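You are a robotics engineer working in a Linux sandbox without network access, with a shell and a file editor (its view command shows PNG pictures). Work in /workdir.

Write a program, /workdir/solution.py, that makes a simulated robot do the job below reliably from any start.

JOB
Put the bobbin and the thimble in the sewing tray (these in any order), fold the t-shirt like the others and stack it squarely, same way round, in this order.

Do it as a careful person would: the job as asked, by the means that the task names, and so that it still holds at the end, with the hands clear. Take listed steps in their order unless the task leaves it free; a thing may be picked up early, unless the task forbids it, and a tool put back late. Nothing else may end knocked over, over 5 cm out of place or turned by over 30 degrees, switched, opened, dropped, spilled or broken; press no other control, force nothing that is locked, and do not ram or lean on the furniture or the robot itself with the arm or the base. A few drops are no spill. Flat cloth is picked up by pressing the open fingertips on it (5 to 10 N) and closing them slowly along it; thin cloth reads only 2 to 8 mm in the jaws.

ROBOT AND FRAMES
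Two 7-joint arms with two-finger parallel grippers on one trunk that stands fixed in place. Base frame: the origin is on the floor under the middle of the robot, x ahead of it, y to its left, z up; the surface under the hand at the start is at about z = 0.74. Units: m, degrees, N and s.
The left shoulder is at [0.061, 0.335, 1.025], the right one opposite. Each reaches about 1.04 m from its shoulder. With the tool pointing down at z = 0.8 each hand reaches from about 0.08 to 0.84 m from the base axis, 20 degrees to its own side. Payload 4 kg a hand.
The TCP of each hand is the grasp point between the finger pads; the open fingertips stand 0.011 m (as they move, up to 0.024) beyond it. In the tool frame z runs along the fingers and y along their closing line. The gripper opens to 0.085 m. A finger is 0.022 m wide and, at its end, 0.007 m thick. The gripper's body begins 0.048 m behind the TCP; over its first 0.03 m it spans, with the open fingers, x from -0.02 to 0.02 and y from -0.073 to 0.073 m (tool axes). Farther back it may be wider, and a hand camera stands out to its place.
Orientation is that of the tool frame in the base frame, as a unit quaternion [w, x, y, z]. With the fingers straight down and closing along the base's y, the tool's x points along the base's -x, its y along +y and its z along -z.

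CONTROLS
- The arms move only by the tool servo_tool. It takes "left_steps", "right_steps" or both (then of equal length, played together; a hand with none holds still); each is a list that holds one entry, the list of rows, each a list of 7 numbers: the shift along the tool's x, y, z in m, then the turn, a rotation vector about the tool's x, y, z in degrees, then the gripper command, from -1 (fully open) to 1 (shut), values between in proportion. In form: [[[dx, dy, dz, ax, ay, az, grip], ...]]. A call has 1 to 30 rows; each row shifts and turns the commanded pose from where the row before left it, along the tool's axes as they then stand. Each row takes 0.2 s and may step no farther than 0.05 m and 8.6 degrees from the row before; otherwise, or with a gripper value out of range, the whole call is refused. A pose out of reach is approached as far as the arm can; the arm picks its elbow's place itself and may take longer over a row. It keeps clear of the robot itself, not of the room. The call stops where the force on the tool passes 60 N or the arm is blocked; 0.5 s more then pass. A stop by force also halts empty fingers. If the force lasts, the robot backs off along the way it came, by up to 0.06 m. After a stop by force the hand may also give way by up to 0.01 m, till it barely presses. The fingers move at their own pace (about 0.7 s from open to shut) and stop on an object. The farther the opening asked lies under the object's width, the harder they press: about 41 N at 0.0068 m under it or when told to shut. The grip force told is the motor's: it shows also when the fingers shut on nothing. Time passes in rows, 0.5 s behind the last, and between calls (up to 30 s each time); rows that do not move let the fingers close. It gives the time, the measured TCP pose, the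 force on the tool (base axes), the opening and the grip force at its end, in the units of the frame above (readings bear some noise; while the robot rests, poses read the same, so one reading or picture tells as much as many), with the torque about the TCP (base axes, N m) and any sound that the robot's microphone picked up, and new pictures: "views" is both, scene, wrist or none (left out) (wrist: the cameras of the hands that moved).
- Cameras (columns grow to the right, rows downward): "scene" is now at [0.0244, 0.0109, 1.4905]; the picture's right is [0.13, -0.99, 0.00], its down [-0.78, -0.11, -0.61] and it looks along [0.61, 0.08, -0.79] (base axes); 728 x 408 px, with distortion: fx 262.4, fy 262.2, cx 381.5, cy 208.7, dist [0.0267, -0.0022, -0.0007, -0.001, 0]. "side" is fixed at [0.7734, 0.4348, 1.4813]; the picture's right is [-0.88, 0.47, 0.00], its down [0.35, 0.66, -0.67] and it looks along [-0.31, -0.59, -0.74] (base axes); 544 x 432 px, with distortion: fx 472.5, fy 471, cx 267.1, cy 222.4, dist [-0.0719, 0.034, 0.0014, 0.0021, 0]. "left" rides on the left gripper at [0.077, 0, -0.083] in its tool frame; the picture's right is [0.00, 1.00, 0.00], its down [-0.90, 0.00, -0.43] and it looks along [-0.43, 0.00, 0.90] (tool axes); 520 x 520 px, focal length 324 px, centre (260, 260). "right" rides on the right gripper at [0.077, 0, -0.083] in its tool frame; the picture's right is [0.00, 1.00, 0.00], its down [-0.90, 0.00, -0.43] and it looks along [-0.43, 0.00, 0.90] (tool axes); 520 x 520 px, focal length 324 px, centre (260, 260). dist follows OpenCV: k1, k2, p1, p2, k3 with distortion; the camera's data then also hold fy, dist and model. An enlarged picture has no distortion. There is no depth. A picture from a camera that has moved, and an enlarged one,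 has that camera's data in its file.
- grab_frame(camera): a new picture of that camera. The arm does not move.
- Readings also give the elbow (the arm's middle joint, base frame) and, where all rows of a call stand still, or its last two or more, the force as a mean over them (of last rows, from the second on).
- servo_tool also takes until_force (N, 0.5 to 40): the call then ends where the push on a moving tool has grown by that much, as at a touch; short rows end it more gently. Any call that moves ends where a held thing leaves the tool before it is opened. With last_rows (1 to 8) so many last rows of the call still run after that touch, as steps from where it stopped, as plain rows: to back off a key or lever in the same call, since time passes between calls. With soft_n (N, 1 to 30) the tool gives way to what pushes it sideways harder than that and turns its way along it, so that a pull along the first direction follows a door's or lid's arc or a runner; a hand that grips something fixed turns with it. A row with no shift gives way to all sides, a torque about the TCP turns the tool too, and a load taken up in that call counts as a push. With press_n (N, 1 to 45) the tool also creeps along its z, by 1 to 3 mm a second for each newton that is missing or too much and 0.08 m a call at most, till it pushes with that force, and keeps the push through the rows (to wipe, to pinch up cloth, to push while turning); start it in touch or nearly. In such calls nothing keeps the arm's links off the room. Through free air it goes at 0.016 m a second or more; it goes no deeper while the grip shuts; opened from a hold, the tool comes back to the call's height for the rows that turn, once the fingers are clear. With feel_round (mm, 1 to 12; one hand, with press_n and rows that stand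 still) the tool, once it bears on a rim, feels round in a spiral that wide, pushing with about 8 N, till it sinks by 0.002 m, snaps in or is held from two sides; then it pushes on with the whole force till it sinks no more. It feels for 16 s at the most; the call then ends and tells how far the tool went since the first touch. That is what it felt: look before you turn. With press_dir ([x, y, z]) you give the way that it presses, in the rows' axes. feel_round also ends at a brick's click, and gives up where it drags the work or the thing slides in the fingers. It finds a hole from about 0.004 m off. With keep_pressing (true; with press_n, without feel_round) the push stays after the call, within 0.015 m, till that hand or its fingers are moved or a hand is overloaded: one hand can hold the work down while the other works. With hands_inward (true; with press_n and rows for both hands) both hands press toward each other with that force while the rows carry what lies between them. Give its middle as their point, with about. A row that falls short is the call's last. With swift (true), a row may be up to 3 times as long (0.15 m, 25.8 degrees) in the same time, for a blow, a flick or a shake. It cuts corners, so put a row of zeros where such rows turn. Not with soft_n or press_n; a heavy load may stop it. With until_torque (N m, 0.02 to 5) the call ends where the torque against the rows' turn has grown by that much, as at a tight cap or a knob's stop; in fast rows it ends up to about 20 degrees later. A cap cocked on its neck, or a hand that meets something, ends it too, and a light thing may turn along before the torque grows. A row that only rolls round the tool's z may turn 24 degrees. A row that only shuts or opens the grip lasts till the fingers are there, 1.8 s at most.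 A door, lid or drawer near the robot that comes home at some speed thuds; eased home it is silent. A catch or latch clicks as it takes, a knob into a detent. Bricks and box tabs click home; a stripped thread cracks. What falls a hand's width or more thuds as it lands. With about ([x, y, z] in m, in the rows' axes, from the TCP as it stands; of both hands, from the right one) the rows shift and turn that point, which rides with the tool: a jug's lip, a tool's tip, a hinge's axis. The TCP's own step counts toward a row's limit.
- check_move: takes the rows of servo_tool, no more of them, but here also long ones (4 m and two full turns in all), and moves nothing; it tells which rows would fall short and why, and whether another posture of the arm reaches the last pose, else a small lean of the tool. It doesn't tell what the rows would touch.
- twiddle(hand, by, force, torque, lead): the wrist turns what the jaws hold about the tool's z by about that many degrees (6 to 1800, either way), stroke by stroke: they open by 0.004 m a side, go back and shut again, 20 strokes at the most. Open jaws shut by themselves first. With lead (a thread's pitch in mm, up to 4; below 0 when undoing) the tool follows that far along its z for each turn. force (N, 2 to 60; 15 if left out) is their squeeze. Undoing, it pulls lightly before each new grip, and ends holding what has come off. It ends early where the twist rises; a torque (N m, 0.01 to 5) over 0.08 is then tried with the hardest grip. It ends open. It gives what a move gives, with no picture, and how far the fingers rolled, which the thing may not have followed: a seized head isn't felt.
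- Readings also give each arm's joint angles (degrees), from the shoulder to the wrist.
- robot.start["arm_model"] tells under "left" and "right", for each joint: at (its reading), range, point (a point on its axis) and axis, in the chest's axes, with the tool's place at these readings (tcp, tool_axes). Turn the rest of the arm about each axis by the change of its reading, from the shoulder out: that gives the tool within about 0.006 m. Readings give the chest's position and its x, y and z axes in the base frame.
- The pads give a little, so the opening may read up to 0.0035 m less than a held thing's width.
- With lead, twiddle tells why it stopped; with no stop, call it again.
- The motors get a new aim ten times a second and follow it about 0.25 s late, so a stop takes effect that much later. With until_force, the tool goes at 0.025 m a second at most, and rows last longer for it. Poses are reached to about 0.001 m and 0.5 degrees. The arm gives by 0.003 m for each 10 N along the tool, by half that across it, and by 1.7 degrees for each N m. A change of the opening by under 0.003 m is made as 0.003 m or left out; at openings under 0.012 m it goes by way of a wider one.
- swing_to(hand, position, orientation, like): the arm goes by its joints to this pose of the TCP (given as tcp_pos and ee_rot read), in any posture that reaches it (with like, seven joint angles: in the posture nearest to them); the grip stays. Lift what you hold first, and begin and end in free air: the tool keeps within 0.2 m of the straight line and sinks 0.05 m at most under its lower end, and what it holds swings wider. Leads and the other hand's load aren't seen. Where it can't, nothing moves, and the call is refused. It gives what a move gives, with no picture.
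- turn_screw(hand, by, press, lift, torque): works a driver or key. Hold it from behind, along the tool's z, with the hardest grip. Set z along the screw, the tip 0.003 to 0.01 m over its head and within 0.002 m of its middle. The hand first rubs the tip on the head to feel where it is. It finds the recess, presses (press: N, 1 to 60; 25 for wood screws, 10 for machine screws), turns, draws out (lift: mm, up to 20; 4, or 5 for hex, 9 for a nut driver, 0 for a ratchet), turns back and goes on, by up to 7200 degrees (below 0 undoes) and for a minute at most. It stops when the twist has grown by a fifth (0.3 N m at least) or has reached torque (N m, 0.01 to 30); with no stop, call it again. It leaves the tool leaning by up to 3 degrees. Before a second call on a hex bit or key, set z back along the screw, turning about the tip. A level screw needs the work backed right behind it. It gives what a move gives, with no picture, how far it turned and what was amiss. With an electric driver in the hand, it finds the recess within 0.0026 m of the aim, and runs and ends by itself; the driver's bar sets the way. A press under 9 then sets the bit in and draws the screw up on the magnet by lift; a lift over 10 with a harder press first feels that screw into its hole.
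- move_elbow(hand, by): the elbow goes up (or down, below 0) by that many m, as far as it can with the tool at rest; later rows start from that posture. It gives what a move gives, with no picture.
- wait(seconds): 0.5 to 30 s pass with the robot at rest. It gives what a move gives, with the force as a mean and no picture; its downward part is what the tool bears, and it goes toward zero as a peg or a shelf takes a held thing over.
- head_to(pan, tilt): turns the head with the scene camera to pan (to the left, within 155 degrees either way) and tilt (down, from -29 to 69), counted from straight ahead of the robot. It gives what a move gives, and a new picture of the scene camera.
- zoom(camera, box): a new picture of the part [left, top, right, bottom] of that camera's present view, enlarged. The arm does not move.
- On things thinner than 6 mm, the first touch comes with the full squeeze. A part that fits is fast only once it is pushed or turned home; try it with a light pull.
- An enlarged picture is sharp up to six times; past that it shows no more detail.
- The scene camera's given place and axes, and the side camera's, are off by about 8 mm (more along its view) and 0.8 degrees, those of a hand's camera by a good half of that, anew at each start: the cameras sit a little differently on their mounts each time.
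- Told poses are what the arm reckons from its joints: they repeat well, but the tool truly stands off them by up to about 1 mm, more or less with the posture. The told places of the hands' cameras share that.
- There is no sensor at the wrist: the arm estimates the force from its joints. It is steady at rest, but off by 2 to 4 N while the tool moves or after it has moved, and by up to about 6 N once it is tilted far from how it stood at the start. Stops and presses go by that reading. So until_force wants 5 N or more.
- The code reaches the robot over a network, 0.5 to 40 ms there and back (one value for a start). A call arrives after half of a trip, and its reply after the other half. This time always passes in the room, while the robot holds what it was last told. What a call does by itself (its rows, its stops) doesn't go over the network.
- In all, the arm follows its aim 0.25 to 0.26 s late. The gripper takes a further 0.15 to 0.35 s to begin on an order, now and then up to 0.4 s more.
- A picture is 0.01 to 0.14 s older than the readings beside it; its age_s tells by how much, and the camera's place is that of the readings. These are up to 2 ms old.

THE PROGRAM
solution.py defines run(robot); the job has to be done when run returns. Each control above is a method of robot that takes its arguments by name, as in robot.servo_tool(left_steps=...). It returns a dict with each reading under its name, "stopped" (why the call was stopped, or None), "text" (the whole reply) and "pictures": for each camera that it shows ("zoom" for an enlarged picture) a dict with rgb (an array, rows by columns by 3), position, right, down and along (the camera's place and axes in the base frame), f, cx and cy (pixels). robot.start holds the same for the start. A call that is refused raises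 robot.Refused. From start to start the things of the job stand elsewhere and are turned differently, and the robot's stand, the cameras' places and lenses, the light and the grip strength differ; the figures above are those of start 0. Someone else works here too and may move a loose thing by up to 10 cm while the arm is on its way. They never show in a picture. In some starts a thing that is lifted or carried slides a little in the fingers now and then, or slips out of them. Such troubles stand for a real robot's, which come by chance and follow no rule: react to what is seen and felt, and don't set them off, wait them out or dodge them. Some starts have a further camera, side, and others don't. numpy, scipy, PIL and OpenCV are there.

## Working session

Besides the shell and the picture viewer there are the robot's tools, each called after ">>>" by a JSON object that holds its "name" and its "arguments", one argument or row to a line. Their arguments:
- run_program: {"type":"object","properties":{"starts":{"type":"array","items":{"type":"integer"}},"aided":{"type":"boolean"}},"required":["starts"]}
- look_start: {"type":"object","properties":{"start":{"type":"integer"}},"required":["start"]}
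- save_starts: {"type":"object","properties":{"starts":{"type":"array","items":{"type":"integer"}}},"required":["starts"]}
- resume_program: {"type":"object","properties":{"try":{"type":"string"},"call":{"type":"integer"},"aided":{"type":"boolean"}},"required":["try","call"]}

Start 0 reads:
time: 0.0
left_tcp_pos: [0.4357, 0.1473, 1.0821]
left_ee_rot: [0.0, 0.0, 1.0, 0.0]
left_wrist_force: [0.0, 0.0, 0.0]
left_ft_torque: [0.0, 0.0, 0.0]
left_opening: 0.0851
left_grip_force: 0.0
left_joint angles: [8.5, 16.3, -23.7, 82.2, 6.5, 82.9, 147.9]
left_elbow: [0.1749, 0.3189, 1.4289]
right_tcp_pos: [0.4256, -0.1745, 1.09]
right_ee_rot: [0.0, 0.0, 1.0, 0.0]
right_wrist_force: [0.0, 0.0, 0.0]
right_ft_torque: [0.0, 0.0, 0.0]
right_opening: 0.0851
right_grip_force: 0.1
right_joint angles: [-10.9, 16.6, -45.8, 84.1, 11.9, 84.3, 145.1]
right_elbow: [0.1728, -0.3589, 1.4291]
chest position: [0.0001, -0.0001, 1.0245]
chest axes: [[1.0, 0.0, 0.0], [0.0, 1.0, 0.0], [0.0, 0.0, 1.0]]
head pan, tilt: [7.7, 52.4]
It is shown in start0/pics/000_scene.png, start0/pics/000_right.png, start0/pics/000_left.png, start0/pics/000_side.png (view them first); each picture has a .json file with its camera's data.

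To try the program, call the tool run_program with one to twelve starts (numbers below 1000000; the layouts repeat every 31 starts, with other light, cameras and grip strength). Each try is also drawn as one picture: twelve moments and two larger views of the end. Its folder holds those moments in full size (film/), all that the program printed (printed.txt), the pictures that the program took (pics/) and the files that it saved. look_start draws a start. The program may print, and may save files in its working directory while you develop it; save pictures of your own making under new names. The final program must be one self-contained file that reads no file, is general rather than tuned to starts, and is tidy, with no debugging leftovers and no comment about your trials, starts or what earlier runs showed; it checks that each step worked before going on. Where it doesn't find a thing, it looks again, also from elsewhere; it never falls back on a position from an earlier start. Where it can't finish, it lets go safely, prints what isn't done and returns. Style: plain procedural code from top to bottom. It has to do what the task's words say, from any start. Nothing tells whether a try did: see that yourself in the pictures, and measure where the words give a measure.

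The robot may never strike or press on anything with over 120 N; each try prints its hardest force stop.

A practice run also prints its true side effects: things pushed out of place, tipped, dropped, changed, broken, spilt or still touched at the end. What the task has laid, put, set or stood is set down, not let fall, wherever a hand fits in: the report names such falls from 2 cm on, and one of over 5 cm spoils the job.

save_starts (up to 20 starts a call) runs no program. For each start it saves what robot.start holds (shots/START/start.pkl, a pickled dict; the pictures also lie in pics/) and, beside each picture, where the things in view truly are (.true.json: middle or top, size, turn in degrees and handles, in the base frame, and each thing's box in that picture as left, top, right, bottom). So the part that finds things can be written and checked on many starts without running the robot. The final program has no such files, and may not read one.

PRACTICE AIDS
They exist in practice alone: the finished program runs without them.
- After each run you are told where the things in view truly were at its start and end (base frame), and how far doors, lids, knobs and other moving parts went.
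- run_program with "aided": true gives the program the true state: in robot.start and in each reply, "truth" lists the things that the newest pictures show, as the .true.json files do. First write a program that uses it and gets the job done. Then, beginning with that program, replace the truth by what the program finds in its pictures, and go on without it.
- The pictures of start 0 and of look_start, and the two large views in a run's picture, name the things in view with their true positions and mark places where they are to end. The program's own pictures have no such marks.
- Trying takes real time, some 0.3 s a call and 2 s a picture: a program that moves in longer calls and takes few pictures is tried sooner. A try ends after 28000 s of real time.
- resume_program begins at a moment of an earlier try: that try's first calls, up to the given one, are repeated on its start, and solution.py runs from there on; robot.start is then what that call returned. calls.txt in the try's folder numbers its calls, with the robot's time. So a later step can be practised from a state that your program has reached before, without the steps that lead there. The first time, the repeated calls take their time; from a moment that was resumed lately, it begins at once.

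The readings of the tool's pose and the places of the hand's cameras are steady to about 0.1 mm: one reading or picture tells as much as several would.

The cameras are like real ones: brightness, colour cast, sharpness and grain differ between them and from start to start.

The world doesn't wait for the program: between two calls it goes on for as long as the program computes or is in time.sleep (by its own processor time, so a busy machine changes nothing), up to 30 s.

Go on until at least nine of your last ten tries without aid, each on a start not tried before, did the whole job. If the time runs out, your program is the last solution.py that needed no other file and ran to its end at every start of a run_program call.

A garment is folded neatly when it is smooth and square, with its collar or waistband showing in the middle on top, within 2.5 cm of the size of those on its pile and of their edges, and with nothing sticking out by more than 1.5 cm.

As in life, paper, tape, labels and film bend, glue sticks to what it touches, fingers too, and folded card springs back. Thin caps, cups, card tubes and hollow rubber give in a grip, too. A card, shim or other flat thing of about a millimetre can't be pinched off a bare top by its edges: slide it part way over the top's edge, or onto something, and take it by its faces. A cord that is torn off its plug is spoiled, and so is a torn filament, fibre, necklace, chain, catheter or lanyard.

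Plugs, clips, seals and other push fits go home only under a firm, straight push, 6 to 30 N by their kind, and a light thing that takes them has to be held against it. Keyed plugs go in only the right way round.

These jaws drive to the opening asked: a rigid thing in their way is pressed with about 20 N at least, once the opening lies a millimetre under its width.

```bash
cd /workdir; ls -laR . | head -50; cat start0/pics/*.json; nproc; free -g; python3 -c "import cv2, scipy, numpy; print(cv2.__version__, scipy.__version__, numpy.__version__)"
```

```text
.:
total 16
drwxr-xr-x  4 agent agent 4096 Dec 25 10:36 .
drwxr-xr-x 22 root  root  4096 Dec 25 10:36 ..
drwxr-xr-x  2 agent agent 4096 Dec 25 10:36 pics
drwxr-xr-x  3 agent agent 4096 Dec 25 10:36 start0

./pics:
total 8
drwxr-xr-x 2 agent agent 4096 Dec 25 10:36 .
drwxr-xr-x 4 agent agent 4096 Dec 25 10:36 ..

./start0:
total 12
drwxr-xr-x 3 agent agent 4096 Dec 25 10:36 .
drwxr-xr-x 4 agent agent 4096 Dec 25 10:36 ..
drwxr-xr-x 2 agent agent 4096 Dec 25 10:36 pics

./start0/pics:
total 1440
drwxr-xr-x 2 agent agent   4096 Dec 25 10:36 .
drwxr-xr-x 3 agent agent   4096 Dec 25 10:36 ..
-rw-r--r-- 1 agent agent    195 Jan  1  1970 000_left.json
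-rw-r--r-- 1 agent agent 352217 Jan  1  1970 000_left.png
-rw-r--r-- 1 agent agent    195 Jan  1  1970 000_right.json
-rw-r--r-- 1 agent agent 360258 Jan  1  1970 000_right.png
-rw-r--r-- 1 agent agent    276 Jan  1  1970 000_scene.json
-rw-r--r-- 1 agent agent 386383 Jan  1  1970 000_scene.png
-rw-r--r-- 1 agent agent    273 Jan  1  1970 000_side.json
-rw-r--r-- 1 agent agent 346255 Jan  1  1970 000_side.png
{"position": [0.3589, 0.1466, 1.1657], "right": [-0.0011, 1.0, 0.0008], "down": [0.9032, 0.0007, 0.4292], "along": [0.4292, 0.0012, -0.9032], "f": 323.5, "cx": 260.0, "cy": 260.0, "age_s": 0.018}{"position": [0.3489, -0.1751, 1.1724], "right": [-0.0003, 1.0, 0.0009], "down": [0.903, -0.0001, 0.4297], "along": [0.4297, 0.0009, -0.903], "f": 323.5, "cx": 260.0, "cy": 260.0, "age_s": 0.036}{"position": [0.0244, 0.0109, 1.4905], "right": [0.1341, -0.991, 0.0], "down": [-0.7847, -0.1062, -0.6107], "along": [0.6052, 0.0819, -0.7919], "f": 262.4, "cx": 381.5, "cy": 208.7, "fy": 262.2, "dist": [0.0267, -0.0022, -0.0007, -0.001, 0], "model": "radial", "age_s": 0.038}{"position": [0.7734, 0.4348, 1.4813], "right": [-0.8824, 0.4704, 0.0], "down": [0.3497, 0.6559, -0.669], "along": [-0.3147, -0.5903, -0.7433], "f": 472.5, "cx": 267.1, "cy": 222.4, "fy": 471.0, "dist": [-0.0719, 0.034, 0.0014, 0.0021, 0], "model": "radial", "age_s": 0.04}2
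               total        used        free      shared  buff/cache   available
Mem:               3           0           3           0           0           3
Swap:              0           0           0
4.12.0 1.16.1 2.3.5
```

View /workdir/start0/pics/000_scene.png

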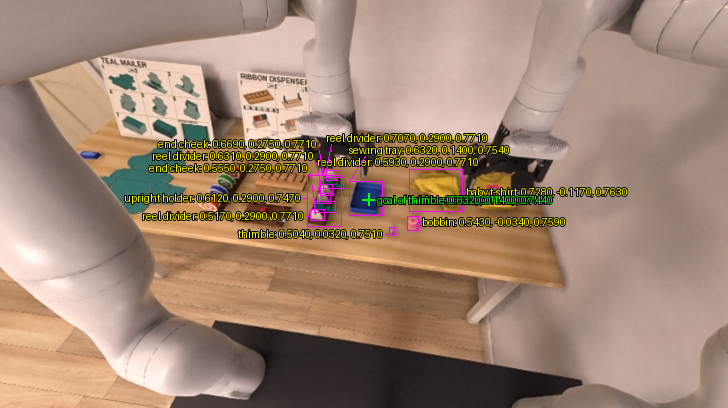

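View /workdir/start0/pics/000_right.png

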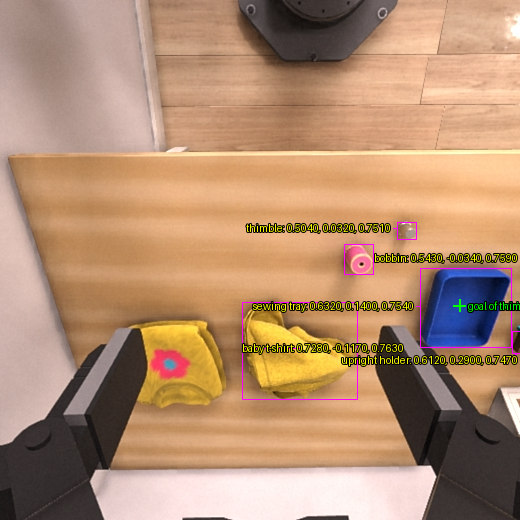

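View /workdir/start0/pics/000_left.png

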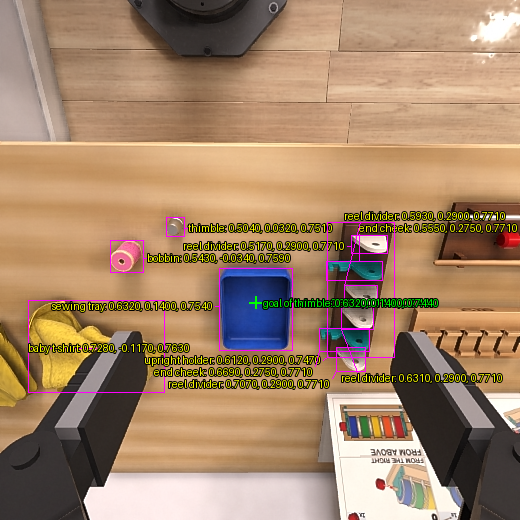

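View /workdir/start0/pics/000_side.png

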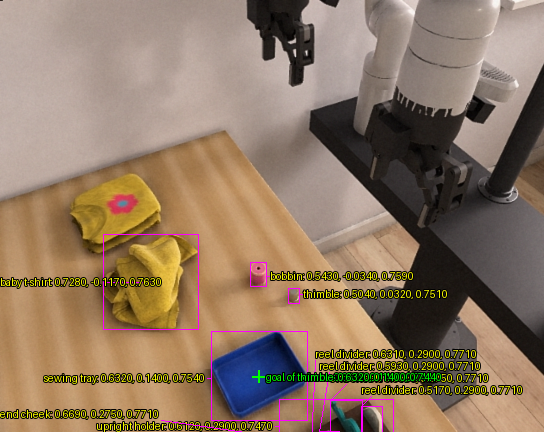

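>>> {"name": "save_starts", "arguments": {
  "starts": [0,1,2,3,4,5,6,7,8,9,10,11,12,13,14,15,16,17,18,19]
}}

```text
shots/0: start.pkl, pics/000_scene.true.json, pics/000_right.true.json, pics/000_left.true.json, pics/000_side.true.json
shots/1: start.pkl, pics/000_scene.true.json, pics/000_right.true.json, pics/000_left.true.json, pics/000_side.true.json
shots/2: start.pkl, pics/000_scene.true.json, pics/000_right.true.json, pics/000_left.true.json, pics/000_side.true.json
shots/3: start.pkl, pics/000_scene.true.json, pics/000_right.true.json, pics/000_left.true.json, pics/000_side.true.json
shots/4: start.pkl, pics/000_scene.true.json, pics/000_right.true.json, pics/000_left.true.json, pics/000_side.true.json
shots/5: start.pkl, pics/000_scene.true.json, pics/000_right.true.json, pics/000_left.true.json, pics/000_side.true.json
shots/6: start.pkl, pics/000_scene.true.json, pics/000_right.true.json, pics/000_left.true.json, pics/000_side.true.json
shots/7: start.pkl, pics/000_scene.true.json, pics/000_right.true.json, pics/000_left.true.json, pics/000_side.true.json
shots/8: start.pkl, pics/000_scene.true.json, pics/000_right.true.json, pics/000_left.true.json, pics/000_side.true.json
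shots/9: start.pkl, pics/000_scene.true.json, pics/000_right.true.json, pics/000_left.true.json, pics/000_side.true.json
shots/10: start.pkl, pics/000_scene.true.json, pics/000_right.true.json, pics/000_left.true.json, pics/000_side.true.json
shots/11: start.pkl, pics/000_scene.true.json, pics/000_right.true.json, pics/000_left.true.json, pics/000_side.true.json
shots/12: start.pkl, pics/000_scene.true.json, pics/000_right.true.json, pics/000_left.true.json, pics/000_side.true.json
shots/13: start.pkl, pics/000_scene.true.json, pics/000_right.true.json, pics/000_left.true.json, pics/000_side.true.json
shots/14: start.pkl, pics/000_scene.true.json, pics/000_right.true.json, pics/000_left.true.json, pics/000_side.true.json
shots/15: start.pkl, pics/000_scene.true.json, pics/000_right.true.json, pics/000_left.true.json, pics/000_side.true.json
shots/16: start.pkl, pics/000_scene.true.json, pics/000_right.true.json, pics/000_left.true.json, pics/000_side.true.json
shots/17: start.pkl, pics/000_scene.true.json, pics/000_right.true.json, pics/000_left.true.json, pics/000_side.true.json
shots/18: start.pkl, pics/000_scene.true.json, pics/000_right.true.json, pics/000_left.true.json, pics/000_side.true.json
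shots/19: start.pkl, pics/000_scene.true.json, pics/000_right.true.json, pics/000_left.true.json, pics/000_side.true.json
```

>>> {"name": "save_starts", "arguments": {
  "starts": [20,21,22,23,24,25,26,27,28,29,30]
}}

```text
shots/20: start.pkl, pics/000_scene.true.json, pics/000_right.true.json, pics/000_left.true.json, pics/000_side.true.json
shots/21: start.pkl, pics/000_scene.true.json, pics/000_right.true.json, pics/000_left.true.json, pics/000_side.true.json
shots/22: start.pkl, pics/000_scene.true.json, pics/000_right.true.json, pics/000_left.true.json, pics/000_side.true.json
shots/23: start.pkl, pics/000_scene.true.json, pics/000_right.true.json, pics/000_left.true.json, pics/000_side.true.json
shots/24: start.pkl, pics/000_scene.true.json, pics/000_right.true.json, pics/000_left.true.json, pics/000_side.true.json
shots/25: start.pkl, pics/000_scene.true.json, pics/000_right.true.json, pics/000_left.true.json, pics/000_side.true.json
shots/26: start.pkl, pics/000_scene.true.json, pics/000_right.true.json, pics/000_left.true.json, pics/000_side.true.json
shots/27: start.pkl, pics/000_scene.true.json, pics/000_right.true.json, pics/000_left.true.json, pics/000_side.true.json
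shots/28: start.pkl, pics/000_scene.true.json, pics/000_right.true.json, pics/000_left.true.json, pics/000_side.true.json
shots/29: start.pkl, pics/000_scene.true.json, pics/000_right.true.json, pics/000_left.true.json, pics/000_side.true.json
shots/30: start.pkl, pics/000_scene.true.json, pics/000_right.true.json, pics/000_left.true.json, pics/000_side.true.json
```

```bash
cd /workdir; ls shots/0 shots/0/pics; cat shots/0/pics/000_right.true.json; python3 -c "
import pickle
d=pickle.load(open('shots/0/start.pkl','rb'))
for k,v in d.items():
    if k=='pictures':
        for c,p in v.items(): print(c,{a:(b if a!='rgb' else b.shape) for a,b in p.items()})
    else: print(k,repr(v))
"; pip list 2>/dev/null
```

```text
shots/0:
pics
start.pkl

shots/0/pics:
000_left.json
000_left.png
000_left.true.json
000_right.json
000_right.png
000_right.true.json
000_scene.json
000_scene.png
000_scene.true.json
000_side.json
000_side.png
000_side.true.json
{"time_s": 0.0, "things": [{"name": "bobbin", "centre": [0.543, -0.034, 0.759], "size": [0.03, 0.03, 0.038], "yaw": -164.0, "tilt": 0, "foot_top_z": [0.74, 0.778], "box": [344, 244, 373, 274]}, {"name": "tee tray", "top": [0.632, 0.14, 0.744], "size": [0.124, 0.094], "yaw": 0.0}, {"name": "thimble", "centre": [0.504, 0.032, 0.751], "size": [0.02, 0.02, 0.023], "yaw": 64.0, "tilt": 0, "foot_top_z": [0.74, 0.763], "box": [397, 222, 416, 239]}, {"name": "baby t-shirt", "centre": [0.728, -0.117, 0.763], "corners": [[0.621, -0.144, 0.748], [0.772, -0.192, 0.742], [0.81, -0.077, 0.748], [0.721, -0.009, 0.743]], "top_z": 0.81, "own_corners": [[0.775, -0.174, 0.775], [0.625, -0.151, 0.742], [0.73, -0.02, 0.741], [0.797, -0.16, 0.767]], "lies_open": 0.25, "neck": [0.786, -0.173, 0.742], "box": [242, 302, 357, 399]}, {"name": "reel divider",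 "centre": [0.517, 0.29, 0.771], "size": [0.006, 0.044, 0.054], "yaw": 0.0, "tilt": 0, "foot_top_z": [0.744, 0.798]}, {"name": "end cheek", "centre": [0.555, 0.275, 0.771], "size": [0.006, 0.074, 0.054], "yaw": 0.0, "tilt": 0, "foot_top_z": [0.744, 0.798]}, {"name": "reel divider", "centre": [0.593, 0.29, 0.771], "size": [0.006, 0.044, 0.054], "yaw": 0.0, "tilt": 0, "foot_top_z": [0.744, 0.798]}, {"name": "sewing tray", "centre": [0.632, 0.14, 0.754], "size": [0.13, 0.1, 0.028], "yaw": 0.0, "tilt": 0, "foot_top_z": [0.74, 0.768], "box": [420, 268, 511, 347]}, {"name": "reel divider", "centre": [0.631, 0.29, 0.771], "size": [0.006, 0.044, 0.054], "yaw": 0.0, "tilt": 0, "foot_top_z": [0.744, 0.798]}, {"name": "upright holder", "centre": [0.612, 0.29, 0.747], "size": [0.224, 0.064, 0.014], "yaw": 0.0, "tilt": 0, "foot_top_z": [0.74, 0.754], "box": [512, 331, 520, 353]}, {"name": "end cheek", "centre": [0.669, 0.275, 0.771], "size": [0.006, 0.074, 0.054], "yaw": 0.0, "tilt": 0, "foot_top_z": [0.744, 0.798]}, {"name": "reel divider", "centre": [0.707, 0.29, 0.771], "size": [0.006, 0.044, 0.054], "yaw": 0.0, "tilt": 0, "foot_top_z": [0.744, 0.798]}]}stopped None
text 'time: 0.0\nleft_tcp_pos: [0.4357, 0.1473, 1.0821]\nleft_ee_rot: [0.0, 0.0, 1.0, 0.0]\nleft_wrist_force: [0.0, 0.0, 0.0]\nleft_ft_torque: [0.0, 0.0, 0.0]\nleft_opening: 0.0851\nleft_grip_force: 0.0\nleft_joint angles: [8.5, 16.3, -23.7, 82.2, 6.5, 82.9, 147.9]\nleft_elbow: [0.1749, 0.3189, 1.4289]\nright_tcp_pos: [0.4256, -0.1745, 1.09]\nright_ee_rot: [0.0, 0.0, 1.0, 0.0]\nright_wrist_force: [0.0, 0.0, 0.0]\nright_ft_torque: [0.0, 0.0, 0.0]\nright_opening: 0.0851\nright_grip_force: 0.1\nright_joint angles: [-10.9, 16.6, -45.8, 84.1, 11.9, 84.3, 145.1]\nright_elbow: [0.1728, -0.3589, 1.4291]\nchest position: [0.0001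, -0.0001, 1.0245]\nchest axes: [[1.0, 0.0, 0.0], [0.0, 1.0, 0.0], [0.0, 0.0, 1.0]]\nhead pan, tilt: [7.7, 52.4]'
time 0.0
left_tcp_pos [0.4357, 0.1473, 1.0821]
left_ee_rot [0.0, 0.0, 1.0, 0.0]
left_wrist_force [0.0, 0.0, 0.0]
left_ft_torque [0.0, 0.0, 0.0]
left_opening 0.0851
left_grip_force 0.0
left_joint angles [8.5, 16.3, -23.7, 82.2, 6.5, 82.9, 147.9]
left_elbow [0.1749, 0.3189, 1.4289]
right_tcp_pos [0.4256, -0.1745, 1.09]
right_ee_rot [0.0, 0.0, 1.0, 0.0]
right_wrist_force [0.0, 0.0, 0.0]
right_ft_torque [0.0, 0.0, 0.0]
right_opening 0.0851
right_grip_force 0.1
right_joint angles [-10.9, 16.6, -45.8, 84.1, 11.9, 84.3, 145.1]
right_elbow [0.1728, -0.3589, 1.4291]
chest position [0.0001, -0.0001, 1.0245]
chest axes [[1.0, 0.0, 0.0], [0.0, 1.0, 0.0], [0.0, 0.0, 1.0]]
head pan, tilt [7.7, 52.4]
scene {'position': array([0.0244, 0.0109, 1.4905]), 'right': array([ 0.1341, -0.991 ,  0.    ]), 'down': array([-0.7847, -0.1062, -0.6107]), 'along': array([ 0.6052,  0.0819, -0.7919]), 'f': 262.4, 'cx': 381.5, 'cy': 208.7, 'fy': 262.2, 'dist': array([ 0.0267, -0.0022, -0.0007, -0.001 ,  0.    ]), 'model': 'radial', 'age_s': 0.038, 'rgb': (408, 728, 3)}
right {'position': array([ 0.3489, -0.1751,  1.1724]), 'right': array([-3.e-04,  1.e+00,  9.e-04]), 'down': array([ 9.030e-01, -1.000e-04,  4.297e-01]), 'along': array([ 4.297e-01,  9.000e-04, -9.030e-01]), 'f': 323.5, 'cx': 260.0, 'cy': 260.0, 'age_s': 0.036, 'rgb': (520, 520, 3)}
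left {'position': array([0.3589, 0.1466, 1.1657]), 'right': array([-1.1e-03,  1.0e+00,  8.0e-04]), 'down': array([9.032e-01, 7.000e-04, 4.292e-01]), 'along': array([ 0.4292,  0.0012, -0.9032]), 'f': 323.5, 'cx': 260.0, 'cy': 260.0, 'age_s': 0.018, 'rgb': (520, 520, 3)}
side {'position': array([0.7734, 0.4348, 1.4813]), 'right': array([-0.8824,  0.4704,  0.    ]), 'down': array([ 0.3497,  0.6559, -0.669 ]), 'along': array([-0.3147, -0.5903, -0.7433]), 'f': 472.5, 'cx': 267.1, 'cy': 222.4, 'fy': 471.0, 'dist': array([-0.0719,  0.034 ,  0.0014,  0.0021,  0.    ]), 'model': 'radial', 'age_s': 0.04, 'rgb': (432, 544, 3)}
arm_model {'left': {'at': [8.48, 16.26, -23.68, 82.16, 6.5, 82.93, 147.86], 'range': [[-175.0, 175.0], [-126.0, 126.0], [-175.0, 175.0], [2.0, 145.0], [-175.0, 175.0], [-117.0, 117.0], [-175.0, 175.0]], 'point': [[0.06, 0.33, -0.1284], [0.0608, 0.3353, 0.0], [0.12, 0.3329, 0.202], [0.175, 0.3188, 0.4046], [0.3469, 0.2035, 0.3797], [0.4358, 0.1474, 0.3667], [0.4357, 0.1473, 0.1992]], 'axis': [[0.0, 0.0, -1.0], [0.1475, 0.9891, 0.0], [0.277, -0.0413, 0.96], [0.5164, 0.8489, -0.1125], [0.8405, -0.5276, -0.1231], [0.5316, 0.847, 0.0], [0.0, 0.0, -1.0]], 'slides': [False, False, False, False, False, False, False], 'tcp': [0.4357, 0.1473, 0.0572], 'tool_axes': [[-1.0, -0.0004, 0.0], [-0.0004, 1.0, 0.0], [0.0, 0.0, -1.0]]}, 'right': {'at': [-10.86, 16.63, -45.8, 84.06, 11.9, 84.28, 145.09], 'range': [[-175.0, 175.0], [-126.0, 126.0], [-175.0, 175.0], [2.0, 145.0], [-175.0, 175.0], [-117.0, 117.0], [-175.0, 175.0]], 'point': [[0.06, -0.33, -0.1284], [0.059, -0.3353, 0.0], [0.1169, -0.3529, 0.2016], [0.1726, -0.359, 0.4045], [0.3392, -0.2352, 0.3851], [0.4255, -0.1747, 0.3746], [0.4255, -0.1745, 0.2071]], 'axis': [[0.0, 0.0, 1.0], [0.1885, 0.9821, 0.0], [-0.281, 0.0539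, -0.9582], [-0.5432, 0.8142, 0.2051], [-0.8161, -0.5694, 0.0993], [-0.5722, 0.8201, 0.0], [-0.0003, -0.0002, 1.0]], 'slides': [False, False, False, False, False, False, False], 'tcp': [0.4255, -0.1745, 0.0651], 'tool_axes': [[-1.0, 0.0001, -0.0003], [0.0001, 1.0, 0.0002], [0.0003, 0.0002, -1.0]]}}
```

```bash
cd /workdir; mkdir -p tmp; cat > tmp/mont.py <<'E'
import cv2,numpy as np,sys,os
def mont(ims,cols,size=None,labels=None):
    out=[]
    for i,im in enumerate(ims):
        if size: im=cv2.resize(im,size,interpolation=cv2.INTER_AREA)
        im=im.copy()
        if im.ndim==2: im=cv2.cvtColor(im,cv2.COLOR_GRAY2BGR)
        if labels is not None:
            cv2.putText(im,str(labels[i]),(4,18),0,0.6,(0,0,0),3);cv2.putText(im,str(labels[i]),(4,18),0,0.6,(255,255,255),1)
        out.append(im)
    while len(out)%cols: out.append(np.zeros_like(out[0]))
    return np.vstack([np.hstack(out[i:i+cols]) for i in range(0,len(out),cols)])
E
python3 -c "
import sys; sys.path.insert(0,'tmp')
from mont import *
for g in range(4):
    ims=[];lab=[]
    for s in range(g*8,min(31,g*8+8)):
        for c in ['right','left']:
            ims.append(cv2.imread(f'shots/{s}/pics/000_{c}.png'));lab.append(f'{s}{c[0]}')
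    cv2.imwrite(f'tmp/m{g}.png',mont(ims,4,(420,420),lab))
"
```

```text
(no output)
```

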